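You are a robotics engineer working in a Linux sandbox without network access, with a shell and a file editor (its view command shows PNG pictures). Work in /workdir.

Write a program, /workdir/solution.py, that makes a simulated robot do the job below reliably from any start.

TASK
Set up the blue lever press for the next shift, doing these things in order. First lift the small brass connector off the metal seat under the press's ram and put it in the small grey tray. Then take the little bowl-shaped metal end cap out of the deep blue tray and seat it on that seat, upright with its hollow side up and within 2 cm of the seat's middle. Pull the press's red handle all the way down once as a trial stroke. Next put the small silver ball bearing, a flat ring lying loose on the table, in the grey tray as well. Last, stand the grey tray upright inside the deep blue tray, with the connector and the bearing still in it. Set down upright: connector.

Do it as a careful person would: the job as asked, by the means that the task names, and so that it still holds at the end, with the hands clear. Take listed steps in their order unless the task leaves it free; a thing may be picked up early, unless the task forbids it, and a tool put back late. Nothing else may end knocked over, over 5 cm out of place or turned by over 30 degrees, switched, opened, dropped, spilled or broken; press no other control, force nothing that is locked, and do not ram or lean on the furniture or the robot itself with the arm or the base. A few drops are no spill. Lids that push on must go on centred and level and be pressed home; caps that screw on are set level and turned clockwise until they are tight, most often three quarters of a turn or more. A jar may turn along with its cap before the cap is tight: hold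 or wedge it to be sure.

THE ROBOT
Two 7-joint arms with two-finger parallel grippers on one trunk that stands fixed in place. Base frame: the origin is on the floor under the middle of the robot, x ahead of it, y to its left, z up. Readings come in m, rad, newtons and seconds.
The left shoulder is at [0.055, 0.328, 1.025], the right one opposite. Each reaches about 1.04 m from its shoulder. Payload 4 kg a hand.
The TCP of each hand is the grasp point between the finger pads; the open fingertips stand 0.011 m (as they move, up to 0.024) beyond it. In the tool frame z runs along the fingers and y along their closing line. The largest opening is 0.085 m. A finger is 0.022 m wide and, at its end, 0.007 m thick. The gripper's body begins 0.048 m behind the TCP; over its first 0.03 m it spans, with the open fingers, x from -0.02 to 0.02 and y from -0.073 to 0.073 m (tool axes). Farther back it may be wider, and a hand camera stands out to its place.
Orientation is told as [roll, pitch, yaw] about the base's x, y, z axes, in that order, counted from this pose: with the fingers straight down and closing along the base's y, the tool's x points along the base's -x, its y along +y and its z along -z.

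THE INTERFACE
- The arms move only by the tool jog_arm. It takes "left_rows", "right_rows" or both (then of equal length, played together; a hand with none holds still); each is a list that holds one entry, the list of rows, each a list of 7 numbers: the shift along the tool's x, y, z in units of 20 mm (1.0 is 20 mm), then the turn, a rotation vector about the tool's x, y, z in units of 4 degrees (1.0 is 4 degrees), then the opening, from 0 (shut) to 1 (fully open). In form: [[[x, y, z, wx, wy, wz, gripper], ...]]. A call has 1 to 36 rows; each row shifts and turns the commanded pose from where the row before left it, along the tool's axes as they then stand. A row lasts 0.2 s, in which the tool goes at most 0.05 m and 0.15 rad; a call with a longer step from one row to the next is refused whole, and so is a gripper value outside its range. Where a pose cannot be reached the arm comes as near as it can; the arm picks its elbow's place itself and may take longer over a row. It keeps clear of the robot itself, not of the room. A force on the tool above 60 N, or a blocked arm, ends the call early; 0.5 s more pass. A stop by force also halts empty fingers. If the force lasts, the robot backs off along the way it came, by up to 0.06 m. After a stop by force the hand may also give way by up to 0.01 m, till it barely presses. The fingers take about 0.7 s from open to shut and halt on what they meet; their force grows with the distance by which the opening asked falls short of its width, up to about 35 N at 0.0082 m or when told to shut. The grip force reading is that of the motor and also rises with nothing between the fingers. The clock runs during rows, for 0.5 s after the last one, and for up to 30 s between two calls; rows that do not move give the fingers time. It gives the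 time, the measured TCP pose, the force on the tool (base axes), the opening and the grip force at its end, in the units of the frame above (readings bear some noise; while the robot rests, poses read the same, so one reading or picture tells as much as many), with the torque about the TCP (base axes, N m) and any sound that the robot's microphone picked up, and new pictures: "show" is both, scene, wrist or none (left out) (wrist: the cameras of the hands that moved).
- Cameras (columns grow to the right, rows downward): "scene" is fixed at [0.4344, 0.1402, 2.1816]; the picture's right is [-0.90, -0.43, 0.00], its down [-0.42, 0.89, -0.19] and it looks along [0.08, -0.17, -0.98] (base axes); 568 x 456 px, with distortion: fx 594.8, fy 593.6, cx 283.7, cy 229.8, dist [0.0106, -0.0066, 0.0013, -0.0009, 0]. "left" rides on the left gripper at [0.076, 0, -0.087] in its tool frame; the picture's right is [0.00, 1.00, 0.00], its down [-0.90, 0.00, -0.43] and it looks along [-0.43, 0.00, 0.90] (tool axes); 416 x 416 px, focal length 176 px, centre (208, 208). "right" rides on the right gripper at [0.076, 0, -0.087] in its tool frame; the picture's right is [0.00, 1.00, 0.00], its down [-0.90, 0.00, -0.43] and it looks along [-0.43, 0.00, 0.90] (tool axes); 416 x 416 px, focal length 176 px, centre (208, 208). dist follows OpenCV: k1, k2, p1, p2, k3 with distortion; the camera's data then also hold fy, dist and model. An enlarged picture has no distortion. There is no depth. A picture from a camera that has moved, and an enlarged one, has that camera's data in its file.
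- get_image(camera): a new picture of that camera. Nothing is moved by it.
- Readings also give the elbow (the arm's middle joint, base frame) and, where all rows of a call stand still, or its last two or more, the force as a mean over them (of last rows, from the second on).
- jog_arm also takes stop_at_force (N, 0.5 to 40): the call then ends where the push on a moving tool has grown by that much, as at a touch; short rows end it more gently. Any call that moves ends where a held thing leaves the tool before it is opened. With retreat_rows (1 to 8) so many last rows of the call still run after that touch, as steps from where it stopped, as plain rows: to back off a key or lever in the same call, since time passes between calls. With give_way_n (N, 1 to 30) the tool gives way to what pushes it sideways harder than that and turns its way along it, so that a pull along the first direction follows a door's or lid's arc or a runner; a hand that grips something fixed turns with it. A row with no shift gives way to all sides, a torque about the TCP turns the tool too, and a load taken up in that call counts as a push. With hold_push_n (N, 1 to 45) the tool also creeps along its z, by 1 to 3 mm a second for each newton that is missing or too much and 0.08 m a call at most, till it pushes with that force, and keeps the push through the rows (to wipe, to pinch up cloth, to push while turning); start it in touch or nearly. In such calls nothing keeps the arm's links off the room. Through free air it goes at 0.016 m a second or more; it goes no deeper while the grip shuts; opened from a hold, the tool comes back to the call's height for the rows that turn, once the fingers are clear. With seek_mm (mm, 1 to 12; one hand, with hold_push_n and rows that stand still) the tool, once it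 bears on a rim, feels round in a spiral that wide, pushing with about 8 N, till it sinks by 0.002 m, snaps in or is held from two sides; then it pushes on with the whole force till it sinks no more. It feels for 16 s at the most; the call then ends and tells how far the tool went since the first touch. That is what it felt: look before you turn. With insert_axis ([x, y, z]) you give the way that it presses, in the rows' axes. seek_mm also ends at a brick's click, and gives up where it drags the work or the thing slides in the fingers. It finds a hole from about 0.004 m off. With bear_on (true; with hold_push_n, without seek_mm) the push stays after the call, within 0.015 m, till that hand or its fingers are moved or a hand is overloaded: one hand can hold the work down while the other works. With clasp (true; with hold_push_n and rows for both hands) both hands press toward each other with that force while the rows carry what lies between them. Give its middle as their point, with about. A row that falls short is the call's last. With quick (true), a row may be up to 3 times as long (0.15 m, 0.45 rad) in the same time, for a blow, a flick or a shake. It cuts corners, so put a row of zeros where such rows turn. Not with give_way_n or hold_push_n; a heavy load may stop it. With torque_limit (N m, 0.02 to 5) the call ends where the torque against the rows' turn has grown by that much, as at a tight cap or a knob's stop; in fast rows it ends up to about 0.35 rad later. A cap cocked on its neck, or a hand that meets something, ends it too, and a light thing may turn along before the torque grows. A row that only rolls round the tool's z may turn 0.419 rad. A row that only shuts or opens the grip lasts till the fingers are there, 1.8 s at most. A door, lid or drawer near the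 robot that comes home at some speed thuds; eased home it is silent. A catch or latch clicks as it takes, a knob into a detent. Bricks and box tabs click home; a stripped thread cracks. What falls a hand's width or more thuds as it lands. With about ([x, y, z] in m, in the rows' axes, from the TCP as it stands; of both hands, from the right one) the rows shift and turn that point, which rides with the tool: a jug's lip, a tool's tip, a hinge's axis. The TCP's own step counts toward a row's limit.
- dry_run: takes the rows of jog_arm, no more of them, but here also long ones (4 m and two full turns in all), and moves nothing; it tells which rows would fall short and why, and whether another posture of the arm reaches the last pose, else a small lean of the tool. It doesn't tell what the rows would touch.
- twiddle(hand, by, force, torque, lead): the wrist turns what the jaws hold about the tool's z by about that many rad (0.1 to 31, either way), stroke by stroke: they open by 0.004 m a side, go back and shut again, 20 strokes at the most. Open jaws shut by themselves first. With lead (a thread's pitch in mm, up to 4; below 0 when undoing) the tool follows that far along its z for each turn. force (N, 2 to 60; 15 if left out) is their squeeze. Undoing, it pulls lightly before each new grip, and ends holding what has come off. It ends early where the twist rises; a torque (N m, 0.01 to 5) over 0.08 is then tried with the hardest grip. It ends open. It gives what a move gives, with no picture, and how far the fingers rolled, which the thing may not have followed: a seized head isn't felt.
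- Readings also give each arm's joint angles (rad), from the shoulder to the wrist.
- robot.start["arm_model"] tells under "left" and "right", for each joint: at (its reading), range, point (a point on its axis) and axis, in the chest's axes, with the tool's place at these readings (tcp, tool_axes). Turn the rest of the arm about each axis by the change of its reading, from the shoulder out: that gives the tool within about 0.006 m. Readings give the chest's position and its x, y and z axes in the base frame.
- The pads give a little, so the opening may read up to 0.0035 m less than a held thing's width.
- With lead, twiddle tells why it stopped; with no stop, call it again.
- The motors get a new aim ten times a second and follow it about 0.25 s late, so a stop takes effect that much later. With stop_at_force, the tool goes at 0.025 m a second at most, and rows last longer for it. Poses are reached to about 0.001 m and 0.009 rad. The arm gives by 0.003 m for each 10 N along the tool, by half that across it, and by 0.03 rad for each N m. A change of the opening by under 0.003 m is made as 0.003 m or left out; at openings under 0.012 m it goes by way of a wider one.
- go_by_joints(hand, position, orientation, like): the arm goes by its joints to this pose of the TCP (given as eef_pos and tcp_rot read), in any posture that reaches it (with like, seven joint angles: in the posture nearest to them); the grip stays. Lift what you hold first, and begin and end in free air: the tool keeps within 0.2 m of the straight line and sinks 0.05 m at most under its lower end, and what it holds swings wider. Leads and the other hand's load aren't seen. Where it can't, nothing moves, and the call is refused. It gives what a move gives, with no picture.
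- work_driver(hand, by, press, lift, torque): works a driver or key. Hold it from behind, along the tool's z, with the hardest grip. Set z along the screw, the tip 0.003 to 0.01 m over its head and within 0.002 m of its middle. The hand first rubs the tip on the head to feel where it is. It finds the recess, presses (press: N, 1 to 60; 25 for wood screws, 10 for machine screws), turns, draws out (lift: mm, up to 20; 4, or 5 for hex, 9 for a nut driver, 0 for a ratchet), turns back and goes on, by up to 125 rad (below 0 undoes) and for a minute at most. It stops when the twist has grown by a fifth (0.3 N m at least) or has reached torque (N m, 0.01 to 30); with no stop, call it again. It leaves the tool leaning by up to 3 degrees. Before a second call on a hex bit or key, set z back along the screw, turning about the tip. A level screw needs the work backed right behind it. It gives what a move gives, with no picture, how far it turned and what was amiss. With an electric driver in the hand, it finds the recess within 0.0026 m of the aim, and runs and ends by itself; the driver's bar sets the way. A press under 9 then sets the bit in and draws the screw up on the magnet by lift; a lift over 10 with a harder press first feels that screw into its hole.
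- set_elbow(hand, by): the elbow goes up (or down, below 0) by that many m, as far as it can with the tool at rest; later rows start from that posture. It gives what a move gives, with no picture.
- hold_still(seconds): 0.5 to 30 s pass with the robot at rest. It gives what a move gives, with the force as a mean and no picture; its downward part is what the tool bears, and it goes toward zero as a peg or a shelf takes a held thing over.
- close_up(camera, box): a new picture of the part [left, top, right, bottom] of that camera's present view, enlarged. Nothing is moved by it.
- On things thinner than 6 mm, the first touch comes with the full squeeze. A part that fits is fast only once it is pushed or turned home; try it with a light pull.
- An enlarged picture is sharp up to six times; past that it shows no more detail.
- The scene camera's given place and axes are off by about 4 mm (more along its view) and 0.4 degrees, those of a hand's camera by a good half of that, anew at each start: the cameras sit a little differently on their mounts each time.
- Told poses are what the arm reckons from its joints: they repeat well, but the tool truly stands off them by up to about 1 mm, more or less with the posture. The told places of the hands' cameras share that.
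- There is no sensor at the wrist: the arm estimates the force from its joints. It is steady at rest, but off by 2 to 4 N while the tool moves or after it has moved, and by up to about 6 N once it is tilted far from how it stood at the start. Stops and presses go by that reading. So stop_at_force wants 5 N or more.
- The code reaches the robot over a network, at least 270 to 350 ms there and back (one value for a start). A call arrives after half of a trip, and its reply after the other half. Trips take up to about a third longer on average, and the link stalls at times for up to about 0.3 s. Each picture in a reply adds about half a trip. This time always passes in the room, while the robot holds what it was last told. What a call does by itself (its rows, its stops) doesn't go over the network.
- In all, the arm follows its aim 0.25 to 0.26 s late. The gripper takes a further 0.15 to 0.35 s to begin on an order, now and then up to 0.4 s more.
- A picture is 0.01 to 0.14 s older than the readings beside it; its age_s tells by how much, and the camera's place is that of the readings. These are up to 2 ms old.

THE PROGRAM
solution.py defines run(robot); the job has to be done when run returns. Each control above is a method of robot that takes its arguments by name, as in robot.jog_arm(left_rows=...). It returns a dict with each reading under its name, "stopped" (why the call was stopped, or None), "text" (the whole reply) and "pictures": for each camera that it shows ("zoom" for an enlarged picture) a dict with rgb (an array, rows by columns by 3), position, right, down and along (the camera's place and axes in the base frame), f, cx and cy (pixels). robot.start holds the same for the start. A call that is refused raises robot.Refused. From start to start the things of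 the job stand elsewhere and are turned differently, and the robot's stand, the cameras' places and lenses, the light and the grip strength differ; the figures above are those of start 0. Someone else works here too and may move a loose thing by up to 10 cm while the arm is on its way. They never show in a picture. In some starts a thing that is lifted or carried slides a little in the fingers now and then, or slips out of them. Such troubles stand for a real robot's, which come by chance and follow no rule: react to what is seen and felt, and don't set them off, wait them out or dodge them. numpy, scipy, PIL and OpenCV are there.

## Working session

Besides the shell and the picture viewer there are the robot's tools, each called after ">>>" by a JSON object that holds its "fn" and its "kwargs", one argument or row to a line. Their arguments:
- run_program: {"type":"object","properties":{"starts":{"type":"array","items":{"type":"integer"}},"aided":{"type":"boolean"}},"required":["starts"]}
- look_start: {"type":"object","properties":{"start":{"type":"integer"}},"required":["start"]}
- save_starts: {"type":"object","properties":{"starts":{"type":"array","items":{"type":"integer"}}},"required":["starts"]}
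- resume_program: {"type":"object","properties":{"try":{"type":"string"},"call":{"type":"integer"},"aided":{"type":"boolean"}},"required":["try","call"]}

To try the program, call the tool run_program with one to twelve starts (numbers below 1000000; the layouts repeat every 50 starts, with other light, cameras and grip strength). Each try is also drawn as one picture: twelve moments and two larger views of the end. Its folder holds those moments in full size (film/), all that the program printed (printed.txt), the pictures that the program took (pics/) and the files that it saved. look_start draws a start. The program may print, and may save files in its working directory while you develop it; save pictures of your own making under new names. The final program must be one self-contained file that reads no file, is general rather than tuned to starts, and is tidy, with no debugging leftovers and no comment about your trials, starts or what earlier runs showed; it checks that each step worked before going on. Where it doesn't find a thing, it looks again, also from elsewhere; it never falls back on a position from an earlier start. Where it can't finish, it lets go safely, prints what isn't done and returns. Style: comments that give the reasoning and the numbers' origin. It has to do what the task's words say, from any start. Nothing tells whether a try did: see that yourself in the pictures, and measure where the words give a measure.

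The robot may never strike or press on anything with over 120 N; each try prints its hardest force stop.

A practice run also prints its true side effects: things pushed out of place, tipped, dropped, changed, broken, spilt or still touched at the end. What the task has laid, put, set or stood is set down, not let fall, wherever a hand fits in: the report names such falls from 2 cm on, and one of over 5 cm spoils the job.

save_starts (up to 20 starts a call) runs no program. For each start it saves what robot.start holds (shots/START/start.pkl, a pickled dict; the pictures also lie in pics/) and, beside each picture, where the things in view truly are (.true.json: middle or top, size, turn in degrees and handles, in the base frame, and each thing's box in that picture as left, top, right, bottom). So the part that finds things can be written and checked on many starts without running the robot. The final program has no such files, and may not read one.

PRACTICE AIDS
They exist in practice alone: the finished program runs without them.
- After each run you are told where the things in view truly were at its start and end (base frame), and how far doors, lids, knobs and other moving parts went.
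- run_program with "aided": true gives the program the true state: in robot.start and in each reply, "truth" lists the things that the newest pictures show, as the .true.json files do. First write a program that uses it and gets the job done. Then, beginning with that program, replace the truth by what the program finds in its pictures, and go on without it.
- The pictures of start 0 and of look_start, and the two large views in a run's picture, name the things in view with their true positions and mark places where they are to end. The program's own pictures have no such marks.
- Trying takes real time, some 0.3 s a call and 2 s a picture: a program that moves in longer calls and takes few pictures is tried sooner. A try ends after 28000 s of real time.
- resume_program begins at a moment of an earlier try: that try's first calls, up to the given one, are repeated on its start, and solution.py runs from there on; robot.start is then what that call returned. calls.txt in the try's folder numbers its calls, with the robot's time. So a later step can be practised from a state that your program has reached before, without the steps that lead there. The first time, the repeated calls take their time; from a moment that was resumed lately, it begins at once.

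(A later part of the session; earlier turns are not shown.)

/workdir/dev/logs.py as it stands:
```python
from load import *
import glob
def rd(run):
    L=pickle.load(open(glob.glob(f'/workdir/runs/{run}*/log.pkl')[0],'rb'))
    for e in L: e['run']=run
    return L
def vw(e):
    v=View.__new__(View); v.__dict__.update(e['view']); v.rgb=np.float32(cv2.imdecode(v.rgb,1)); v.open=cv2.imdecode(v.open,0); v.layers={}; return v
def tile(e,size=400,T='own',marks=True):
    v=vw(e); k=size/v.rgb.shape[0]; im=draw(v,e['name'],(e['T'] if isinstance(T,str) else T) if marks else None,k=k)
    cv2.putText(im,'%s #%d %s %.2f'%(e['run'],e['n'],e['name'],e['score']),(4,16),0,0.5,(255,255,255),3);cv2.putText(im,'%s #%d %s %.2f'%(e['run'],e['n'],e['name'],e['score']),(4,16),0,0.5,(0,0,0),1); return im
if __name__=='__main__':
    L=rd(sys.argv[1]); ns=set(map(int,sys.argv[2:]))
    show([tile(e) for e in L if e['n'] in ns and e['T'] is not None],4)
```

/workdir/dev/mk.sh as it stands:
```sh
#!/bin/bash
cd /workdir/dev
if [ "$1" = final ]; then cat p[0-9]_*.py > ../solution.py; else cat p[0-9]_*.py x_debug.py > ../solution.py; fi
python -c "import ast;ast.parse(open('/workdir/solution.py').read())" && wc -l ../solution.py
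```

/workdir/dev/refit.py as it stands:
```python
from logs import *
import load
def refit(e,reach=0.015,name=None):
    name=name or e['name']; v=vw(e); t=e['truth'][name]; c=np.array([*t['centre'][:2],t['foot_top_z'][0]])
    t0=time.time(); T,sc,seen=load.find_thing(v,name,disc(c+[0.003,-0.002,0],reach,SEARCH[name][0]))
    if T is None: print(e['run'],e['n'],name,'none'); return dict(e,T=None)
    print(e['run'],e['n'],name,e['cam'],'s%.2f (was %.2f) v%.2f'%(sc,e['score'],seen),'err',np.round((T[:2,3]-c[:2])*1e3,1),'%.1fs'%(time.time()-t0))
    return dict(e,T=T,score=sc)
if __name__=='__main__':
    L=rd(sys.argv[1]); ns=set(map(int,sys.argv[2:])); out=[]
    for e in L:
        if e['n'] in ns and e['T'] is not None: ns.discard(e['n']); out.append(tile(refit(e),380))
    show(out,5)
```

```bash
cd /workdir/dev; cat load.py; ./mk.sh; cat > t_brass.py <<'E'
from refit import *
for run in ['017_start0','017_start1','017_start3','018_start2','018_start4','018_start5']:
    seen=set()
    for e in rd(run):
        if e['name']=='connector' and e['T'] is not None and e['n'] not in seen and 'connector' in e['truth'] and e['nspots']<2000:
            seen.add(e['n']); refit(e)
E
python t_brass.py
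```

```text
import sys,os
sys.path.insert(0,'/workdir/dev')
import glob as _g
for _f in sorted(_g.glob('/workdir/dev/p[0-9]_*.py')): exec(compile(open(_f).read(),_f,'exec'))
import time,pickle
from truth import start,truth
from grid import show
np.set_printoptions(precision=3,suppress=True,linewidth=220)
def draw(view,name,T,im=None,k=1):
    if im is None: im=cv2.resize(np.uint8(view.rgb*(0.5+0.5*view.open[...,None])),None,fx=k,fy=k,interpolation=cv2.INTER_CUBIC)
    if T is not None:
        for l,f,at,out in edges_of(name,view,T):
            for p in view.pixels(apply(T,at)): cv2.circle(im,tuple(np.int32(np.round((p+0.5)*k-0.5))),1,(255,0,255) if l=='rgb' else (255,255,0),-1)
    return im
1954 ../solution.py
017_start0 15 connector rightz s0.52 (was 0.52) v1.00 err [2.4 0.4] 0.4s
017_start0 35 connector leftz s0.53 (was 0.53) v1.00 err [ 0.7 -1.8] 0.5s
017_start0 38 connector leftz s0.56 (was 0.56) v1.00 err [ 0.6 -1.4] 0.5s
017_start0 52 connector leftz s0.38 (was 0.39) v1.00 err [ 1.9 -0.1] 0.5s
017_start1 16 connector rightz s0.51 (was 0.51) v1.00 err [4.  0.5] 0.4s
017_start1 37 connector rightz s0.56 (was 0.56) v1.00 err [3.6 0. ] 0.5s
017_start1 40 connector rightz s0.56 (was 0.56) v1.00 err [2.8 0.2] 0.5s
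017_start1 54 connector rightz s0.51 (was 0.51) v1.00 err [2.7 1.3] 0.5s
017_start3 15 connector leftz s0.53 (was 0.54) v1.00 err [-1.3  0. ] 0.4s
017_start3 35 connector rightz s0.55 (was 0.55) v1.00 err [ 1.2 -0.3] 0.5s
017_start3 38 connector rightz s0.60 (was 0.60) v1.00 err [ 1.  -0.9] 0.5s
017_start3 53 connector rightz s0.48 (was 0.48) v1.00 err [ 1.  -0.5] 0.5s
018_start2 15 connector leftz s0.50 (was 0.49) v1.00 err [ 0.3 -1.6] 0.5s
018_start2 53 connector leftz s0.51 (was 0.51) v1.00 err [ 0.4 -1.5] 0.5s
018_start2 56 connector leftz s0.59 (was 0.59) v1.00 err [ 0.3 -1.3] 0.5s
018_start2 70 connector leftz s0.52 (was 0.52) v1.00 err [-0.7  0.1] 0.4s
018_start2 213 connector leftz s0.40 (was 0.15) v1.00 err [ 0.5 -1.8] 0.5s
018_start2 220 connector scenez s0.42 (was 0.26) v1.00 err [-0.7  1.3] 0.4s
018_start2 221 connector scenez s0.43 (was 0.28) v1.00 err [-0.7  1.4] 0.4s
018_start2 222 connector scenez s0.43 (was 0.27) v1.00 err [-0.8  1.4] 0.4s
018_start2 223 connector scenez s0.42 (was 0.28) v1.00 err [-0.8  1.5] 0.4s
018_start2 224 connector scenez s0.42 (was 0.27) v1.00 err [-0.8  1.5] 0.4s
018_start2 225 connector scenez s0.45 (was 0.17) v0.45 err [4.3 8.8] 0.3s
018_start2 233 connector rightz s0.51 (was 0.50) v1.00 err [-2.9  1.7] 0.4s
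018_start2 237 connector scenez s0.44 (was 0.43) v1.00 err [-0.6  1.5] 0.4s
018_start4 15 connector leftz s0.53 (was 0.53) v1.00 err [2.6 0.9] 0.5s
018_start4 34 connector leftz s0.55 (was 0.55) v1.00 err [2.6 1.4] 0.5s
018_start4 37 connector leftz s0.61 (was 0.61) v1.00 err [2.2 1.3] 0.5s
018_start4 51 connector leftz s0.47 (was 0.47) v1.00 err [1.2 0.7] 0.5s
018_start4 206 connector leftz s0.47 (was 0.46) v1.00 err [0.1 2.4] 0.4s
018_start4 214 connector scenez s0.50 (was 0.49) v1.00 err [0.7 4.2] 0.4s
018_start5 19 connector rightz s0.43 (was 0.43) v1.00 err [1.7 1.8] 0.5s
018_start5 38 connector rightz s0.54 (was 0.53) v1.00 err [1.5 2.2] 0.5s
018_start5 41 connector rightz s0.63 (was 0.63) v1.00 err [1.4 2. ] 0.5s
018_start5 56 connector rightz s0.41 (was 0.40) v1.00 err [-0.4  2.1] 0.5s
018_start5 234 connector leftz s0.43 (was 0.43) v1.00 err [-3.5  1. ] 0.4s
018_start5 239 connector scenez s0.42 (was 0.42) v1.00 err [-1.4  7.7] 0.3s
```

>>> {"fn": "run_program", "kwargs": {
  "starts": [6,7,8,9,10,11,12,13,14,15,16,17],
  "aided": true
}}

```text
start 6: the program ran to its end; ended at 287 s after 125 calls; force stops 0; side effects: endcap tipped; endcap was dropped, not set down; picture: runs/019_start6/film.png
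truly, at the start (base frame, m): hose connector middle [0.889, -0.228, 0.828], turned -41.0 degrees; ball bearing tray inside top [0.686, 0.233, 0.757], turned -67.0 degrees; end cap middle [0.59, -0.168, 0.765], turned -1.0 degrees; lever press nest top [0.891, -0.212, 0.81], turned -135.0 degrees; lever press handle middle [0.846, -0.224, 1.313], turned to -0.0 degrees (shut 0.0, open 80.0); ball bearing middle [0.902, 0.197, 0.753], turned -63.0 degrees; ball bearing tray middle [0.686, 0.233, 0.772], turned -67.0 degrees; end cap tray inside top [0.591, -0.14, 0.757], turned 2.0 degrees; end cap tray middle [0.591, -0.14, 0.805], turned 2.0 degrees
truly, at the end (base frame, m): hose connector middle [0.707, 0.242, 0.775], turned -3.0 degrees; ball bearing tray inside top [0.686, 0.233, 0.757], turned -67.0 degrees; end cap middle [0.755, -0.189, 0.763], turned 1.0 degrees; lever press nest top [0.891, -0.212, 0.81], turned -135.0 degrees; lever press handle middle [0.846, -0.224, 1.313], turned to -0.0 degrees (shut 0.0, open 80.0); ball bearing middle [0.902, 0.197, 0.753], turned -63.0 degrees; ball bearing tray middle [0.686, 0.233, 0.772], turned -67.0 degrees; end cap tray inside top [0.591, -0.14, 0.757], turned 2.0 degrees
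truly, parts that move: lever press handle turns from 0 (shut) to 80 (open) degrees: -0 at the start, -0 to -0 on the way, -0 at the end; lever press ram slides from 0 (shut) to 80 (open) mm: -0 at the start, -0 to -0 on the way, -0 at the end
     rightz s0.59 v0.84 [ 0.8126 -0.2048  0.8664] err   0.6   1.2 dz 2
   in hand: slid [-0.5082  0.085  -1.0003] err [0.7913 1.0194 1.3884] tilt 0
   #105 t234 jog_arm right [0.8807, -0.2105, 0.8501] F [2.3, -1.1, 2.2] op 0.0376 
   #106 t237 jog_arm right [0.881, -0.2106, 0.8402] F [1.8, -0.3, 7.3] op 0.0376 
   #109 t243 jog_arm right [0.7688, -0.2, 0.9119] F [4.0, -0.8, 1.7] op 0.0704 heard: thud
   #110 t243 see seat      rightz s0.43 v0.87 [ 0.8922 -0.2115  0.    ] err   1.2   0.5
   #111 t243 see cap       rightz s0.09 v1.00 [ 0.8865 -0.2043  0.81  ] err 131.5 -15.3 TILT 161 dz 65
#111 t243 [505s] find cap
   #112 t243 see cap       scenez s0.10 v0.95 [ 0.8841 -0.1911  0.81  ] err 129.1  -2.1 TILT 161 dz 65
#112 t243 [510s] hunt cap
   #121 t264 see cap       scenez s0.16 v0.80 [ 0.7559 -0.189   0.75  ] err   0.9   0.0 TILT 161 dz 5
   #121 t264 see cap       scenez s0.57 v0.71 [ 0.7553 -0.1886  0.766 ] err   0.3   0.4 TILT 161 (fallen model) dz 21
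   #121 t264 see cap       scenez s0.12 v1.00 [ 0.8814 -0.1934  0.81  ] err 126.4  -4.4 TILT 161 dz 65
   #122 t264 see cap       scenez s0.14 v0.81 [ 0.7562 -0.1892  0.75  ] err   1.2  -0.2 TILT 161 dz 5
   #122 t264 see cap       scenez s0.53 v0.59 [ 0.7552 -0.1885  0.766 ] err   0.2   0.5 TILT 161 (fallen model) dz 21
no way to move the cap was found; looking again
#122 t264 [562s] withdraw 
#122 t264 [562s] find cap
   #123 t264 see cap       scenez s0.14 v0.81 [ 0.7562 -0.1893  0.75  ] err   1.2  -0.3 TILT 161 dz 5
   #123 t264 see cap       scenez s0.53 v0.59 [ 0.7552 -0.1885  0.766 ] err   0.2   0.5 TILT 161 (fallen model) dz 21
no way to move the cap was found; looking again
#123 t264 [581s] withdraw 
#123 t264 [581s] find cap
   #124 t264 see cap       scenez s0.14 v0.81 [ 0.7562 -0.1892  0.75  ] err   1.2  -0.2 TILT 161 dz 5
   #124 t264 see cap       scenez s0.53 v0.59 [ 0.7552 -0.1885  0.766 ] err   0.2   0.5 TILT 161 (fallen model) dz 21
no way to move the cap was found; looking again
#124 t264 [599s] withdraw 
#124 t264 [599s] find cap
   #125 t264 see cap       scenez s0.14 v0.81 [ 0.7562 -0.1893  0.75  ] err   1.2  -0.3 TILT 161 dz 5
   #125 t264 see cap       scenez s0.53 v0.59 [ 0.7552 -0.1885  0.766 ] err   0.2   0.5 TILT 161 (fallen model) dz 21
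no way to move the cap was found; looking again
#125 t264 [616s] withdraw 
Not done, or not confirmed: the cap is on the seat; the trial stroke is made; the bearing is in the grey tray; the grey tray stands in the blue one
END #125 t264 [616s]

start 7: the program ran to its end; ended at 606 s after 257 calls; force stops 0; side effects: none; picture: runs/019_start7/film.png
truly, at the start (base frame, m): hose connector middle [0.88, -0.02, 0.828], turned 0.0 degrees; ball bearing tray inside top [0.553, 0.064, 0.757], turned -153.0 degrees; end cap middle [0.629, -0.171, 0.765], turned -153.0 degrees; lever press nest top [0.88, -0.02, 0.81], turned -90.0 degrees; lever press handle middle [0.857, -0.06, 1.313], turned to -0.0 degrees (shut 0.0, open 80.0); ball bearing middle [0.859, 0.195, 0.753], turned -80.0 degrees; ball bearing tray middle [0.553, 0.064, 0.772], turned -153.0 degrees; end cap tray inside top [0.641, -0.197, 0.757], turned -150.0 degrees; end cap tray middle [0.641, -0.197, 0.805], turned -150.0 degrees
truly, at the end (base frame, m): hose connector middle [0.671, -0.204, 0.782], turned -30.0 degrees; ball bearing tray inside top [0.66, -0.187, 0.764], turned -150.0 degrees; end cap middle [0.881, -0.021, 0.818], turned 157.0 degrees; lever press nest top [0.88, -0.02, 0.81], turned -90.0 degrees; lever press handle middle [0.857, -0.06, 1.313], turned to -0.0 degrees (shut 0.0, open 80.0); ball bearing middle [0.65, -0.167, 0.767], turned -111.0 degrees; ball bearing tray middle [0.66, -0.187, 0.779], turned -150.0 degrees; end cap tray inside top [0.641, -0.197, 0.757], turned -150.0 degrees
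truly, parts that move: lever press handle turns from 0 (shut) to 80 (open) degrees: -0 at the start, -0 to 76.3 on the way, -0 at the end; lever press ram slides from 0 (shut) to 80 (open) mm: -0 at the start, -0 to 76.3 on the way, 0 at the end
[0.5534 0.0642 0.75  ] err   0.4   0.2 yaw -0.2 dz 0
   #211 t500 jog_arm left [0.5439, 0.0836, 0.7924] F [1.6, 0.2, 0.4] op 0.022 
   #212 t503 jog_arm left [0.5442, 0.0841, 0.7827] F [1.9, 0.5, 1.2] op 0.022 stopped in row 9 (left hand): the force on the tool changed by as much as was asked; the commanded pose now lies on the row's line, as far along as th
   #216 t508 see bearing   leftz  s0.66 v1.00 [0.5444 0.0841 0.757 ] err   0.4   0.1 dz 0
#216 t508 [883s] take grey right lean 0d cost 2.4 final True
   #227 t541 see grey      rightz s0.66 v0.94 [0.5537 0.0629 0.75  ] err   0.7  -1.1 yaw -0.1 dz 0
   #230 t545 see grey      rightz s0.57 v0.84 [0.5534 0.0632 0.75  ] err   0.4  -0.8 yaw -0.1 dz 0
   #231 t548 jog_arm right [0.485, 0.0285, 0.8171] F [-0.5, 0.3, 0.1] op 0.0364 
   #232 t550 jog_arm right [0.4849, 0.0285, 0.8071] F [-0.5, -0.1, -0.1] op 0.0364 
   #233 shut: 0.0168 [-1.7 -0.8  0.7]
#234 t554 [938s] put grey right lean 0d cost 2.4 final True
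   #237 t560 see blue      rightz s0.76 v0.46 [ 0.6409 -0.1979  0.75  ] err  -0.1  -0.9 yaw -0.3 dz 0
   #238 t560 see grey      rightz s0.51 v0.53 [ 0.6584 -0.1877  0.8867] err   0.4   0.3 yaw -0.0 dz -0
   in hand: slid [ 1.0011  0.1955 -0.9972] err [ 0.4591 -0.1305 -1.3374] tilt 0
   #240 t569 jog_arm right [0.5921, -0.2258, 0.8239] F [0.7, 0.2, -1.8] op 0.0168 
   #241 t572 jog_arm right [0.5931, -0.2258, 0.8143] F [-0.9, 1.3, 3.3] op 0.0168 
   #245 t579 see grey      rightz s0.54 v0.95 [ 0.6591 -0.1876  0.757 ] err  -0.9  -0.6 yaw 0.0 dz 0
   #246 t579 see connector rightz s0.41 v1.00 [ 0.671  -0.2054  0.764 ] err  -0.0  -1.4 dz 0
   #246 t579 see connector rightz s0.34 v1.00 [ 0.6632 -0.2018  0.7765] err  -7.8   2.2 (fallen model) dz 12
   #247 t579 see bearing   rightz s0.68 v1.00 [ 0.6499 -0.1687  0.764 ] err  -0.1  -1.7 dz 0
#253 t602 [1013s] find grey
   #254 t602 see grey      scenez s0.62 v1.00 [ 0.6565 -0.1891  0.757 ] err  -3.5  -2.1 yaw -0.4 dz 0
#254 t602 [1014s] find connector
   #255 t602 see connector scenez s0.38 v1.00 [ 0.6674 -0.2068  0.764 ] err  -3.6  -2.8 dz 0
#255 t602 [1016s] find cap
   #256 t602 see cap       scenez s0.49 v1.00 [ 0.8779 -0.0231  0.81  ] err  -3.1  -2.1 dz 0
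   #256 t602 see cap       scenez s0.51 v1.00 [ 0.8766 -0.0243  0.826 ] err  -4.4  -3.3 (fallen model) dz 16
#256 t602 [1019s] find bearing
   #257 t602 see bearing   scenez s0.69 v1.00 [ 0.6472 -0.1697  0.764 ] err  -2.8  -2.7 dz 0
#257 t602 [1021s] withdraw 
The press is set up.
END #257 t602 [1021s]

start 8: the program ran to its end; ended at 690 s after 319 calls; force stops 0; side effects: none; picture: runs/019_start8/film.png
truly, at the start (base frame, m): hose connector middle [0.82, -0.212, 0.828], turned -45.0 degrees; ball bearing tray inside top [0.678, 0.247, 0.757], turned 96.0 degrees; end cap middle [0.404, -0.073, 0.765], turned -176.0 degrees; lever press nest top [0.82, -0.212, 0.81], turned -135.0 degrees; lever press handle middle [0.776, -0.224, 1.313], turned to -0.0 degrees (shut 0.0, open 80.0); ball bearing middle [0.541, 0.035, 0.753], turned 58.0 degrees; ball bearing tray middle [0.678, 0.247, 0.772], turned 96.0 degrees; end cap tray inside top [0.406, -0.102, 0.757], turned -173.0 degrees; end cap tray middle [0.406, -0.102, 0.805], turned -173.0 degrees
truly, at the end (base frame, m): hose connector middle [0.384, -0.126, 0.782], turned -92.0 degrees; ball bearing tray inside top [0.383, -0.105, 0.764], turned 8.0 degrees; end cap middle [0.82, -0.212, 0.818], turned -131.0 degrees; lever press nest top [0.82, -0.212, 0.81], turned -135.0 degrees; lever press handle middle [0.776, -0.224, 1.313], turned to -0.0 degrees (shut 0.0, open 80.0); ball bearing middle [0.379, -0.084, 0.767], turned -49.0 degrees; ball bearing tray middle [0.383, -0.105, 0.779], turned 8.0 degrees; end cap tray inside top [0.406, -0.102, 0.757], turned -173.0 degrees
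truly, parts that move: lever press handle turns from 0 (shut) to 80 (open) degrees: -0 at the start, -0 to 76.5 on the way, -0 at the end; lever press ram slides from 0 (shut) to 80 (open) mm: -0 at the start, -0 to 76.5 on the way, 0 at the end
 2.3 final True
   #289 t638 see blue      leftz  s0.75 v0.45 [ 0.4053 -0.1028  0.75  ] err  -0.7  -0.8 yaw 0.2 dz 0
   #290 t638 see grey      leftz  s0.58 v0.51 [ 0.3832 -0.1022  0.8872] err   0.2  -1.2 yaw 0.7 dz 0
   in hand: slid [-0.0765  0.5627  2.0001] err [ 0.0079 -0.671   2.1915] tilt 0
   #292 t647 jog_arm left [0.4592, -0.0941, 0.8221] F [-3.0, 0.4, -0.6] op 0.0168 
   #293 t650 jog_arm left [0.4599, -0.0948, 0.8143] F [-1.5, 0.7, -0.5] op 0.0168 stopped in row 9 (left hand): the force on the tool changed by as much as was asked; the commanded pose now lies on the row's line, as far along as th
   #294 t651 jog_arm left [0.459, -0.0947, 0.8143] F [-1.6, 0.3, -1.9] op 0.0168 stopped in row 4 (left hand): the force on the tool changed by as much as was asked; the commanded pose now lies on the row's line, as far along as th
   #298 t657 see grey      leftz  s0.68 v0.93 [ 0.384  -0.1071  0.757 ] err   1.0  -2.1 yaw -0.2 dz 0
   #299 t657 see connector leftz  s0.20 v1.00 [ 0.3804 -0.0846  0.764 ] err  -3.6  41.4 dz 0
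   #300 t657 see bearing   leftz  s0.12 v1.00 [ 0.3878 -0.1304  0.764 ] err   8.8 -46.4 dz 0
#300 t657 [1188s] find connector
   #301 t657 see connector scenez s0.00 v0.00 [ 0.3639 -0.0956  0.764 ] err -20.1  30.4 dz 0
#301 t657 [1190s] hunt connector
   #310 t679 see connector scenez s0.42 v1.00 [ 0.3834 -0.1224  0.764 ] err  -0.6   3.6 dz 0
   #311 t679 see connector scenez s0.42 v1.00 [ 0.3834 -0.1228  0.764 ] err  -0.6   3.2 dz 0
#311 t679 [1218s] find bearing
   #312 t679 see bearing   scenez s0.10 v0.17 [ 0.3876 -0.1212  0.764 ] err   8.6 -37.2 dz 0
#312 t679 [1220s] hunt bearing
   #314 t679 see bearing   scenez s0.67 v1.00 [ 0.3794 -0.0807  0.764 ] err   0.4   3.3 dz 0
   #315 t679 see bearing   scenez s0.66 v1.00 [ 0.3793 -0.0808  0.764 ] err   0.3   3.2 dz 0
#315 t679 [1225s] find grey
   #316 t679 see grey      scenez s0.65 v1.00 [ 0.383  -0.1019  0.757 ] err   0.0   3.1 yaw -0.8 dz 0
#316 t679 [1227s] find connector
   #317 t679 see connector scenez s0.42 v1.00 [ 0.3835 -0.1228  0.764 ] err  -0.5   3.2 dz 0
#317 t679 [1229s] find cap
   #318 t679 see cap       scenez s0.55 v0.53 [ 0.8184 -0.2123  0.81  ] err  -1.6  -0.3 dz 0
   #318 t679 see cap       scenez s0.48 v0.53 [ 0.8186 -0.212   0.826 ] err  -1.4  -0.0 (fallen model) dz 16
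#318 t679 [1233s] find bearing
   #319 t679 see bearing   scenez s0.66 v1.00 [ 0.3794 -0.0808  0.764 ] err   0.4   3.2 dz 0
#319 t679 [1236s] withdraw 
The press is set up.
END #319 t679 [1236s]

start 9: the program ran to its end; ended at 639 s after 294 calls; force stops 0; side effects: none; picture: runs/019_start9/film.png
truly, at the start (base frame, m): hose connector middle [0.856, -0.228, 0.828], turned -168.0 degrees; ball bearing tray inside top [0.95, 0.075, 0.757], turned 80.0 degrees; end cap middle [0.584, -0.08, 0.765], turned 20.0 degrees; lever press nest top [0.856, -0.247, 0.81], turned -135.0 degrees; lever press handle middle [0.811, -0.259, 1.313], turned to -0.0 degrees (shut 0.0, open 80.0); ball bearing middle [0.738, 0.151, 0.753], turned -39.0 degrees; ball bearing tray middle [0.95, 0.075, 0.772], turned 80.0 degrees; end cap tray inside top [0.575, -0.053, 0.757], turned 22.0 degrees
truly, at the end (base frame, m): hose connector middle [0.584, -0.048, 0.782], turned -109.0 degrees; ball bearing tray inside top [0.595, -0.045, 0.764], turned 23.0 degrees; end cap middle [0.856, -0.248, 0.818], turned 14.0 degrees; lever press nest top [0.856, -0.247, 0.81], turned -135.0 degrees; lever press handle middle [0.811, -0.259, 1.313], turned to -0.0 degrees (shut 0.0, open 80.0); ball bearing middle [0.554, -0.062, 0.767], turned -61.0 degrees; ball bearing tray middle [0.595, -0.045, 0.779], turned 23.0 degrees; end cap tray inside top [0.575, -0.053, 0.757], turned 22.0 degrees
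truly, parts that move: lever press handle turns from 0 (shut) to 80 (open) degrees: -0 at the start, -0 to 76.6 on the way, -0 at the end; lever press ram slides from 0 (shut) to 80 (open) mm: -0 at the start, -0 to 76.6 on the way, 0 at the end
 [0.7314, 0.254, 0.7923] F [1.1, -0.1, 0.8] op 0.0216 
   #247 t549 jog_arm left [0.7318, 0.254, 0.7824] F [-0.4, -0.1, 4.7] op 0.0216 
   #251 t555 see bearing   leftz  s0.68 v1.00 [0.7316 0.2533 0.757 ] err  -0.4  -2.7 dz 0
#251 t555 [1096s] take grey left lean 10u cost 2.9 final True
   #256 t563 see grey      leftz  s0.57 v0.91 [0.7604 0.2889 0.75  ] err   2.4  -3.1 yaw -0.8 dz 0
   #259 t568 see grey      leftz  s0.55 v0.82 [0.76   0.2903 0.75  ] err   2.0  -1.7 yaw -0.6 dz 0
   #260 t572 jog_arm left [0.7142, 0.2283, 0.8173] F [1.5, -0.2, 1.6] op 0.036 
   #261 t573 jog_arm left [0.7147, 0.2283, 0.808] F [0.0, -0.9, 1.8] op 0.036 
   #262 shut: 0.0173 [-0.9 -1.2  1.9]
#263 t576 [1128s] put grey left lean 10u cost 2.9 final True
   #266 t584 see blue      leftz  s0.76 v0.45 [ 0.5756 -0.056   0.75  ] err   0.6  -3.0 yaw -0.0 dz 0
   #267 t584 see grey      leftz  s0.65 v0.47 [ 0.5922 -0.0426  0.8869] err   1.2  -2.6 yaw -0.8 dz 1
   in hand: slid [ 1.0386  1.1916 -0.9928] err [ 1.2822 -2.5977 -0.0871] tilt 0
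   #269 t593 jog_arm left [0.5239, -0.0749, 0.825] F [0.5, 0.1, -0.4] op 0.0168 
   #270 t596 jog_arm left [0.5245, -0.0753, 0.8147] F [1.2, -0.7, 2.9] op 0.0168 
   #274 t603 see grey      leftz  s0.73 v0.90 [ 0.5956 -0.048   0.757 ] err   0.6  -3.0 yaw -0.5 dz 0
   #275 t603 see connector leftz  s0.46 v1.00 [ 0.5845 -0.0511  0.764 ] err   0.5  -3.1 dz 0
   #276 t603 see bearing   leftz  s0.08 v0.38 [ 0.6692 -0.0419  0.764 ] err 115.2  20.1 dz 0
#276 t603 [1181s] find bearing
   #277 t603 see bearing   scenez s0.00 v0.00 [ 0.5972 -0.0562  0.764 ] err  43.2   5.8 dz 0
#277 t603 [1182s] hunt bearing
   #289 t632 see bearing   scenez s0.73 v1.00 [ 0.5503 -0.0612  0.764 ] err  -3.7   0.8 dz 0
   #290 t632 see bearing   scenez s0.72 v1.00 [ 0.5503 -0.0612  0.764 ] err  -3.7   0.8 dz 0
#290 t632 [1218s] find grey
   #291 t632 see grey      scenez s0.55 v1.00 [ 0.5915 -0.0438  0.757 ] err  -3.5   1.2 yaw -0.1 dz 0
#291 t632 [1220s] find connector
   #292 t632 see connector scenez s0.45 v1.00 [ 0.5801 -0.0478  0.764 ] err  -3.9   0.2 dz 0
#292 t632 [1222s] find cap
   #293 t632 see cap       scenez s0.49 v1.00 [ 0.8547 -0.2457  0.81  ] err  -1.3   2.3 dz 0
   #293 t632 see cap       scenez s0.58 v1.00 [ 0.8524 -0.2448  0.826 ] err  -3.6   3.2 (fallen model) dz 16
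#293 t632 [1224s] find bearing
   #294 t632 see bearing   scenez s0.73 v1.00 [ 0.5503 -0.0611  0.764 ] err  -3.7   0.9 dz 0
#294 t632 [1227s] withdraw 
The press is set up.
END #294 t632 [1227s]

start 10: the program ran to its end; ended at 651 s after 283 calls; force stops 0; side effects: none; picture: runs/019_start10/film.png
truly, at the start (base frame, m): hose connector middle [0.832, -0.205, 0.828], turned 163.0 degrees; ball bearing tray inside top [0.804, 0.09, 0.757], turned 151.0 degrees; end cap middle [0.311, -0.039, 0.765], turned -139.0 degrees; lever press nest top [0.82, -0.212, 0.81], turned -135.0 degrees; lever press handle middle [0.776, -0.224, 1.313], turned to -0.0 degrees (shut 0.0, open 80.0); ball bearing middle [0.653, -0.062, 0.753], turned 104.0 degrees; ball bearing tray middle [0.804, 0.09, 0.772], turned 151.0 degrees; end cap tray inside top [0.33, -0.061, 0.757], turned -137.0 degrees; end cap tray middle [0.33, -0.061, 0.805], turned -137.0 degrees
truly, at the end (base frame, m): hose connector middle [0.328, -0.093, 0.782], turned 141.0 degrees; ball bearing tray inside top [0.312, -0.076, 0.764], turned 42.0 degrees; end cap middle [0.819, -0.212, 0.818], turned 118.0 degrees; lever press nest top [0.82, -0.212, 0.81], turned -135.0 degrees; lever press handle middle [0.776, -0.224, 1.313], turned to -0.0 degrees (shut 0.0, open 80.0); ball bearing middle [0.328, -0.061, 0.767], turned 47.0 degrees; ball bearing tray middle [0.312, -0.076, 0.779], turned 42.0 degrees; end cap tray inside top [0.33, -0.061, 0.757], turned -137.0 degrees
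truly, parts that move: lever press handle turns from 0 (shut) to 80 (open) degrees: -0 at the start, -0 to 76.2 on the way, -0 at the end; lever press ram slides from 0 (shut) to 80 (open) mm: -0 at the start, -0 to 76.2 on the way, 0 at the end
 F [1.6, -1.1, -0.9] op 0.0424 
   #236 t549 jog_arm right [0.7424, -0.0963, 0.7766] F [2.1, 1.0, -0.1] op 0.0424 
   #237 shut: 0.0216 [2.3 1.1 0.2]
#238 t553 [1073s] put bearing right lean 10d cost 3.6 final True
   #241 t559 see grey      rightz s0.65 v0.79 [0.6393 0.1283 0.75  ] err  -0.7  -0.7 yaw -0.5 dz 0
   #243 t565 jog_arm right [0.6199, 0.1401, 0.793] F [2.1, -0.4, 0.0] op 0.0216 
   #244 t568 jog_arm right [0.6198, 0.1407, 0.7838] F [-0.1, -1.6, 3.3] op 0.0216 
   #248 t573 see bearing   rightz s0.69 v1.00 [0.6205 0.1415 0.757 ] err  -0.5  -0.5 dz 0
#248 t573 [1114s] take grey left lean 0d cost 2.5 final True
   #255 t592 see grey      leftz  s0.66 v0.93 [0.6392 0.129  0.75  ] err  -0.8   0.0 yaw -0.1 dz 0
   #258 t597 see grey      leftz  s0.60 v0.80 [0.6392 0.129  0.75  ] err  -0.8  -0.0 yaw 0.3 dz 0
   #259 t600 jog_arm left [0.5762, 0.1726, 0.8168] F [1.2, -0.7, -0.3] op 0.0359 
   #260 t602 jog_arm left [0.5757, 0.1721, 0.8073] F [0.9, -0.5, 0.0] op 0.0359 
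   #261 shut: 0.0172 [0.  0.  0.2]
#262 t605 [1162s] put grey left lean 0d cost 2.5 final True
   #266 t615 see blue      leftz  s0.72 v0.45 [ 0.3291 -0.0591  0.75  ] err  -0.9   1.9 yaw -0.2 dz 0
   #267 t615 see grey      leftz  s0.58 v0.48 [ 0.3127 -0.0745  0.8877] err   0.7   0.5 yaw 0.3 dz -0
   in hand: slid [-0.6964  1.8881  0.0052] err [ 0.6625  0.5475 -0.3318] tilt 0
   #269 t625 jog_arm left [0.3668, -0.022, 0.8245] F [-0.3, -0.8, -1.7] op 0.0169 
   #270 t627 jog_arm left [0.3673, -0.0224, 0.8138] F [-0.3, -1.0, 2.7] op 0.0169 
   #274 t634 see grey      leftz  s0.52 v0.94 [ 0.3124 -0.0749  0.757 ] err   0.4   1.1 yaw 1.5 dz 0
   #275 t634 see connector leftz  s0.45 v1.00 [ 0.328  -0.0931  0.764 ] err  -0.0  -0.1 dz 0
   #275 t634 see connector leftz  s0.29 v1.00 [ 0.328  -0.0833  0.7765] err  -0.0   9.7 (fallen model) dz 12
   #276 t634 see bearing   leftz  s0.71 v1.00 [ 0.3285 -0.0595  0.764 ] err   0.5   1.5 dz 0
#279 t646 [1232s] find grey
   #280 t646 see grey      scenez s0.58 v1.00 [ 0.3128 -0.0749  0.757 ] err   0.8   1.1 yaw 0.4 dz 0
#280 t646 [1233s] find connector
   #281 t646 see connector scenez s0.37 v1.00 [ 0.3275 -0.0906  0.764 ] err  -0.5   2.4 dz 0
#281 t646 [1236s] find cap
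   #282 t646 see cap       scenez s0.52 v0.79 [ 0.818  -0.2106  0.81  ] err  -1.0   1.4 dz 0
#282 t646 [1238s] find bearing
   #283 t646 see bearing   scenez s0.61 v1.00 [ 0.3283 -0.0582  0.764 ] err   0.3   2.8 dz 0
#283 t646 [1241s] withdraw 
The press is set up.
END #283 t646 [1241s]

start 11: the program ran to its end; ended at 729 s after 323 calls; force stops 0; side effects: none; picture: runs/019_start11/film.png
truly, at the start (base frame, m): hose connector middle [0.82, -0.212, 0.828], turned -45.0 degrees; ball bearing tray inside top [0.703, 0.356, 0.757], turned 43.0 degrees; end cap middle [0.696, -0.091, 0.765], turned 38.0 degrees; lever press nest top [0.82, -0.212, 0.81], turned -135.0 degrees; lever press handle middle [0.776, -0.224, 1.313], turned to -0.0 degrees (shut 0.0, open 80.0); ball bearing middle [0.907, 0.132, 0.753], turned 11.0 degrees; ball bearing tray middle [0.703, 0.356, 0.772], turned 43.0 degrees; end cap tray inside top [0.679, -0.068, 0.757], turned 40.0 degrees
truly, at the end (base frame, m): hose connector middle [0.693, -0.05, 0.782], turned 11.0 degrees; ball bearing tray inside top [0.694, -0.049, 0.764], turned 41.0 degrees; end cap middle [0.82, -0.21, 0.818], turned 29.0 degrees; lever press nest top [0.82, -0.212, 0.81], turned -135.0 degrees; lever press handle middle [0.776, -0.224, 1.313], turned to -0.0 degrees (shut 0.0, open 80.0); ball bearing middle [0.661, -0.077, 0.767], turned -11.0 degrees; ball bearing tray middle [0.694, -0.049, 0.779], turned 41.0 degrees; end cap tray inside top [0.679, -0.068, 0.757], turned 40.0 degrees
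truly, parts that move: lever press handle turns from 0 (shut) to 80 (open) degrees: -0 at the start, -0 to 76.3 on the way, -0 at the end; lever press ram slides from 0 (shut) to 80 (open) mm: -0 at the start, -0 to 76.3 on the way, 0 at the end
23 
   #274 shut: 0.0216 [-1.2  0.1  2.1]
#275 t630 [1109s] put bearing left lean 0d cost 0.9 final True
   #278 t636 see grey      leftz  s0.42 v0.82 [0.7035 0.3582 0.75  ] err   0.5   2.2 yaw -0.0 dz 0
   #280 t642 jog_arm left [0.6709, 0.3277, 0.7923] F [0.0, 0.5, 2.6] op 0.0216 
   #281 t645 jog_arm left [0.6708, 0.3274, 0.7823] F [-1.4, 1.3, 6.0] op 0.0216 
   #285 t651 see bearing   leftz  s0.71 v1.00 [0.6704 0.3278 0.757 ] err  -0.6   0.8 dz 0
#285 t651 [1144s] take grey left lean 10d cost 3.5 final True
   #290 t660 see grey      leftz  s0.47 v0.98 [0.7023 0.3567 0.75  ] err  -0.7   0.7 yaw -0.7 dz 0
   #293 t665 see grey      leftz  s0.40 v0.85 [0.7029 0.357  0.75  ] err  -0.1   1.0 yaw -0.3 dz 0
   #294 t668 jog_arm left [0.6453, 0.3073, 0.8183] F [-0.4, -0.1, 0.5] op 0.0361 
   #295 t670 jog_arm left [0.6448, 0.3067, 0.8083] F [-0.4, 0.1, 1.5] op 0.0361 
   #296 shut: 0.0168 [-0.4  0.   1.6]
#297 t674 [1173s] put grey left lean 10d cost 3.5 final True
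   #301 t683 see blue      leftz  s0.76 v0.51 [ 0.6791 -0.0664  0.75  ] err   0.1   1.6 yaw -0.3 dz 0
   #302 t683 see grey      leftz  s0.45 v0.51 [ 0.6933 -0.0551  0.8874] err   0.3  -2.1 yaw -1.6 dz 1
   in hand: slid [-0.5186 -2.051  -1.9999] err [ 1.4431 -1.6508 -0.6191] tilt 0
   #304 t693 jog_arm left [0.6345, -0.0964, 0.8273] F [-0.5, 0.0, -0.7] op 0.0168 
   #305 t696 jog_arm left [0.6342, -0.097, 0.8156] F [-0.7, 0.4, 1.2] op 0.0168 
   #310 t703 see grey      leftz  s0.59 v0.78 [ 0.6918 -0.0472  0.757 ] err  -2.2   1.8 yaw 0.2 dz 0
   #311 t703 see connector leftz  s0.47 v1.00 [ 0.6928 -0.0491  0.764 ] err  -0.2   0.9 dz 0
   #312 t703 see bearing   leftz  s0.74 v1.00 [ 0.6598 -0.0765  0.764 ] err  -1.2   0.5 dz 0
#319 t724 [1254s] find grey
   #320 t724 see grey      scenez s0.58 v0.75 [ 0.6901 -0.0486  0.757 ] err  -3.9   0.4 yaw 0.4 dz 0
#320 t724 [1256s] find connector
   #321 t724 see connector scenez s0.42 v1.00 [ 0.6914 -0.0492  0.764 ] err  -1.6   0.8 dz 0
   #321 t724 see connector scenez s0.26 v1.00 [ 0.6828 -0.0506  0.7765] err -10.2  -0.6 (fallen model) dz 12
#321 t724 [1258s] find cap
   #322 t724 see cap       scenez s0.49 v1.00 [ 0.8175 -0.2094  0.81  ] err  -2.5   0.6 dz 0
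   #322 t724 see cap       scenez s0.52 v1.00 [ 0.8153 -0.2088  0.826 ] err  -4.7   1.2 (fallen model) dz 16
#322 t724 [1262s] find bearing
   #323 t724 see bearing   scenez s0.70 v1.00 [ 0.6585 -0.077   0.764 ] err  -2.5   0.0 dz 0
#323 t724 [1265s] withdraw 
The press is set up.
END #323 t724 [1265s]

start 12: the program ran to its end; ended at 459 s after 204 calls; force stops 0; side effects: none; picture: runs/019_start12/film.png
truly, at the start (base frame, m): hose connector middle [0.82, -0.212, 0.828], turned -45.0 degrees; ball bearing tray inside top [0.617, 0.217, 0.757], turned 166.0 degrees; end cap middle [0.481, -0.075, 0.765], turned 45.0 degrees; lever press nest top [0.82, -0.212, 0.81], turned -135.0 degrees; lever press handle middle [0.776, -0.224, 1.313], turned to -0.0 degrees (shut 0.0, open 80.0); ball bearing middle [0.784, 0.07, 0.753], turned 92.0 degrees; ball bearing tray middle [0.617, 0.217, 0.772], turned 166.0 degrees; end cap tray inside top [0.462, -0.054, 0.757], turned 47.0 degrees; end cap tray middle [0.462, -0.054, 0.805], turned 47.0 degrees
truly, at the end (base frame, m): hose connector middle [0.462, -0.085, 0.782], turned -73.0 degrees; ball bearing tray inside top [0.446, -0.071, 0.764], turned 47.0 degrees; end cap middle [0.82, -0.212, 0.818], turned 25.0 degrees; lever press nest top [0.82, -0.212, 0.81], turned -135.0 degrees; lever press handle middle [0.776, -0.224, 1.313], turned to -0.0 degrees (shut 0.0, open 80.0); ball bearing middle [0.429, -0.056, 0.767], turned -96.0 degrees; ball bearing tray middle [0.446, -0.071, 0.779], turned 47.0 degrees; end cap tray inside top [0.462, -0.054, 0.757], turned 47.0 degrees
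truly, parts that move: lever press handle turns from 0 (shut) to 80 (open) degrees: -0 at the start, -0 to 76.4 on the way, -0 at the end; lever press ram slides from 0 (shut) to 80 (open) mm: -0 at the start, -0 to 76.4 on the way, 0 at the end
4 t388 see bearing   leftz  s0.68 v1.00 [0.6138 0.1941 0.757 ] err   0.8  -0.9 dz 0
#164 t388 [715s] take grey left lean 0d cost 2.6 final True
   #168 t394 see grey      leftz  s0.62 v0.93 [0.6181 0.2158 0.75  ] err   1.1  -1.2 yaw 0.2 dz 0
   #171 t399 see grey      leftz  s0.55 v0.80 [0.6179 0.2163 0.75  ] err   0.9  -0.7 yaw 0.3 dz 0
   #172 t402 jog_arm left [0.5442, 0.2341, 0.8169] F [0.0, 0.5, -1.6] op 0.036 
   #173 t404 jog_arm left [0.5447, 0.2344, 0.8072] F [0.8, 2.0, -1.7] op 0.036 
   #174 shut: 0.0168 [ 1.3  1.6 -1.1]
#175 t407 [740s] put grey left lean 0d cost 2.6 final True
   #179 t418 see blue      leftz  s0.74 v0.44 [ 0.4596 -0.0541  0.75  ] err  -2.4  -0.1 yaw 0.3 dz 0
   #180 t418 see grey      leftz  s0.57 v0.47 [ 0.4463 -0.0694  0.8876] err  -1.7  -0.4 yaw 0.7 dz -0
   in hand: slid [ 1.0128 -0.1273 -2.002 ] err [-1.6253 -0.6795 -2.4319] tilt 0
   #182 t427 jog_arm left [0.4977, -0.0137, 0.8263] F [-1.0, 0.2, -2.7] op 0.0168 
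   #183 t430 jog_arm left [0.4977, -0.014, 0.8144] F [0.6, 1.3, -1.9] op 0.0168 
   #187 t436 see grey      leftz  s0.60 v0.94 [ 0.4456 -0.0704  0.757 ] err  -0.4   0.6 yaw 0.3 dz 0
   #189 t436 see bearing   leftz  s0.13 v1.00 [ 0.4615 -0.0954  0.764 ] err  32.5 -39.4 dz 0
#189 t436 [800s] find connector
#190 t436 [801s] hunt connector
   #195 t449 see connector scenez s0.49 v1.00 [ 0.462  -0.0825  0.764 ] err  -0.0   2.5 dz 0
   #196 t449 see connector scenez s0.54 v1.00 [ 0.4625 -0.0826  0.764 ] err   0.5   2.4 dz 0
#196 t449 [819s] find bearing
   #197 t449 see bearing   scenez s0.07 v0.35 [ 0.4644 -0.0909  0.764 ] err  35.4 -34.9 dz 0
#197 t449 [820s] hunt bearing
   #199 t449 see bearing   scenez s0.74 v1.00 [ 0.4284 -0.0542  0.764 ] err  -0.6   1.8 dz 0
   #200 t449 see bearing   scenez s0.74 v1.00 [ 0.4286 -0.054   0.764 ] err  -0.4   2.0 dz 0
#200 t449 [825s] find grey
   #201 t449 see grey      scenez s0.67 v1.00 [ 0.4469 -0.068   0.757 ] err   0.9   3.0 yaw 0.2 dz 0
#201 t449 [828s] find connector
   #202 t449 see connector scenez s0.53 v1.00 [ 0.4624 -0.0828  0.764 ] err   0.4   2.2 dz 0
#202 t449 [829s] find cap
   #203 t449 see cap       scenez s0.52 v0.99 [ 0.82   -0.2111  0.81  ] err  -0.0   0.9 dz 0
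   #203 t449 see cap       scenez s0.56 v0.91 [ 0.8182 -0.2108  0.826 ] err  -1.8   1.2 (fallen model) dz 16
#203 t449 [832s] find bearing
   #204 t449 see bearing   scenez s0.74 v1.00 [ 0.4285 -0.0541  0.764 ] err  -0.5   1.9 dz 0
#204 t449 [835s] withdraw 
The press is set up.
END #204 t449 [835s]

start 13: the program ran to its end; ended at 364 s after 147 calls; force stops 0; side effects: none; picture: runs/019_start13/film.png
truly, at the start (base frame, m): hose connector middle [0.82, -0.283, 0.828], turned -45.0 degrees; ball bearing tray inside top [0.561, 0.094, 0.757], turned -130.0 degrees; end cap middle [0.531, -0.28, 0.765], turned 65.0 degrees; lever press nest top [0.82, -0.283, 0.81], turned -135.0 degrees; lever press handle middle [0.776, -0.294, 1.313], turned to -0.0 degrees (shut 0.0, open 80.0); ball bearing middle [0.644, -0.145, 0.753], turned 68.0 degrees; ball bearing tray middle [0.561, 0.094, 0.772], turned -130.0 degrees; end cap tray inside top [0.506, -0.268, 0.757], turned 68.0 degrees; end cap tray middle [0.506, -0.268, 0.805], turned 68.0 degrees
truly, at the end (base frame, m): hose connector middle [0.562, 0.094, 0.775], turned -70.0 degrees; ball bearing tray inside top [0.561, 0.094, 0.757], turned -130.0 degrees; end cap middle [0.439, -0.311, 0.765], turned 65.0 degrees; lever press nest top [0.82, -0.283, 0.81], turned -135.0 degrees; lever press handle middle [0.776, -0.294, 1.313], turned to -0.0 degrees (shut 0.0, open 80.0); ball bearing middle [0.644, -0.145, 0.753], turned 68.0 degrees; ball bearing tray middle [0.561, 0.094, 0.772], turned -130.0 degrees; end cap tray inside top [0.506, -0.268, 0.757], turned 68.0 degrees
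truly, parts that move: lever press handle turns from 0 (shut) to 80 (open) degrees: -0 at the start, -0 to -0 on the way, -0 at the end; lever press ram slides from 0 (shut) to 80 (open) mm: -0 at the start, -0 to -0 on the way, -0 at the end
rr   0.5   0.3 dz 0
#100 t248 [485s] take connector left lean 10u cost 0.3 final True
   #110 t278 see connector leftz  s0.57 v1.00 [ 0.5367 -0.0743  0.75  ] err   0.7  -0.3 dz 0
   #113 t283 see connector leftz  s0.55 v1.00 [ 0.5368 -0.0736  0.75  ] err   0.8   0.4 dz 0
   #114 t286 jog_arm left [0.5359, -0.072, 0.7975] F [-0.1, 2.1, 0.2] op 0.0324 
   #115 t288 jog_arm left [0.5361, -0.0722, 0.787] F [-0.2, 1.3, -0.4] op 0.0324 
   #116 shut: 0.0120 [ 0.7 -0.1  1.3]
#117 t291 [544s] put connector left lean 10u cost 0.3 final True
   #120 t297 see grey      leftz  s0.69 v0.70 [0.5622 0.0937 0.75  ] err   1.2  -0.3 yaw -0.1 dz 0
   #122 t302 jog_arm left [0.5611, 0.0954, 0.8051] F [0.8, 0.4, -0.1] op 0.0116 
   #123 t305 jog_arm left [0.5608, 0.0951, 0.7951] F [-0.3, -0.2, 0.6] op 0.0116 stopped in row 9 (left hand): the force on the tool changed by as much as was asked; the commanded pose now lies on the row's line, as far along as th
   #127 t311 see connector leftz  s0.46 v1.00 [0.5631 0.0939 0.757 ] err   1.1  -0.1 dz 0
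#127 t311 [582s] take cap right lean 10u cost 6.4 final False
   #134 t329 see cap       rightz s0.67 v1.00 [ 0.5323 -0.2803  0.757 ] err   1.3  -0.3 dz 0
   #138 t335 see cap       rightz s0.54 v0.96 [ 0.4396 -0.311   0.757 ] err   0.6  -0.0 dz 0
   #138 t335 see cap       rightz s0.49 v0.95 [ 0.4421 -0.3103  0.773 ] err   3.1   0.7 (fallen model) dz 16
the cap has been moved; looking again
#138 t335 [618s] withdraw 
no way to move the cap was found; looking again
#139 t339 [627s] withdraw 
#139 t339 [627s] find cap
   #140 t339 see cap       scenez s0.19 v0.34 [ 0.4349 -0.3058  0.757 ] err  -4.1   5.2 dz 0
#140 t339 [634s] hunt cap
   #144 t351 see cap       scenez s0.61 v1.00 [ 0.4393 -0.3101  0.757 ] err   0.3   0.9 dz 0
   #145 t351 see cap       scenez s0.62 v1.00 [ 0.4393 -0.3101  0.757 ] err   0.3   0.9 dz 0
no way to move the cap was found; looking again
#145 t351 [662s] withdraw 
#145 t351 [662s] find cap
   #146 t351 see cap       scenez s0.62 v1.00 [ 0.4393 -0.3101  0.757 ] err   0.3   0.9 dz 0
no way to move the cap was found; looking again
#146 t351 [675s] withdraw 
#146 t351 [675s] find cap
   #147 t351 see cap       scenez s0.62 v1.00 [ 0.4393 -0.3101  0.757 ] err   0.3   0.9 dz 0
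no way to move the cap was found; looking again
#147 t351 [688s] withdraw 
Not done, or not confirmed: the cap is on the seat; the trial stroke is made; the bearing is in the grey tray; the grey tray stands in the blue one
END #147 t351 [688s]

start 14: the program ran to its end; ended at 522 s after 239 calls; force stops 0; side effects: none; picture: runs/019_start14/film.png
truly, at the start (base frame, m): hose connector middle [0.833, -0.208, 0.828], turned 160.0 degrees; ball bearing tray inside top [0.87, 0.197, 0.757], turned 33.0 degrees; end cap middle [0.512, 0.013, 0.765], turned 120.0 degrees; lever press nest top [0.82, -0.212, 0.81], turned -135.0 degrees; lever press handle middle [0.776, -0.224, 1.313], turned to -0.0 degrees (shut 0.0, open 80.0); ball bearing middle [0.527, 0.209, 0.753], turned -103.0 degrees; ball bearing tray middle [0.87, 0.197, 0.772], turned 33.0 degrees; end cap tray inside top [0.487, -0.001, 0.757], turned 123.0 degrees
truly, at the end (base frame, m): hose connector middle [0.482, -0.033, 0.782], turned 48.0 degrees; ball bearing tray inside top [0.5, -0.02, 0.764], turned -57.0 degrees; end cap middle [0.82, -0.213, 0.818], turned 91.0 degrees; lever press nest top [0.82, -0.212, 0.81], turned -135.0 degrees; lever press handle middle [0.776, -0.224, 1.313], turned to -0.0 degrees (shut 0.0, open 80.0); ball bearing middle [0.519, -0.007, 0.767], turned 175.0 degrees; ball bearing tray middle [0.5, -0.02, 0.779], turned -57.0 degrees; end cap tray inside top [0.487, -0.001, 0.757], turned 123.0 degrees
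truly, parts that move: lever press handle turns from 0 (shut) to 80 (open) degrees: -0 at the start, -0 to 76.3 on the way, -0 at the end; lever press ram slides from 0 (shut) to 80 (open) mm: -0 at the start, -0 to 76.3 on the way, 0 at the end
eftz  s0.54 v0.79 [0.7056 0.2283 0.75  ] err  -2.4   0.3 yaw -0.8 dz 0
   #206 t466 jog_arm left [0.6429, 0.1852, 0.8167] F [-0.1, -0.6, -0.8] op 0.036 
   #207 t467 jog_arm left [0.6423, 0.1852, 0.8066] F [-0.1, -0.6, -0.8] op 0.036 
   #208 shut: 0.0170 [-0.2 -0.3 -1.3]
#209 t470 [923s] put grey left lean 0d cost 2.5 final True
   #213 t480 see blue      leftz  s0.74 v0.44 [0.4863 0.0002 0.75  ] err  -0.7   1.2 yaw -0.4 dz 0
   #214 t480 see grey      leftz  s0.58 v0.47 [ 0.4982 -0.0188  0.8872] err  -0.8   1.2 yaw -0.4 dz 1
   in hand: slid [-0.7694 -1.2892 -1.    ] err [-0.3232  0.73    0.215 ] tilt 0
   #216 t488 jog_arm left [0.4592, 0.0452, 0.8238] F [-0.3, -0.3, -2.2] op 0.0167 
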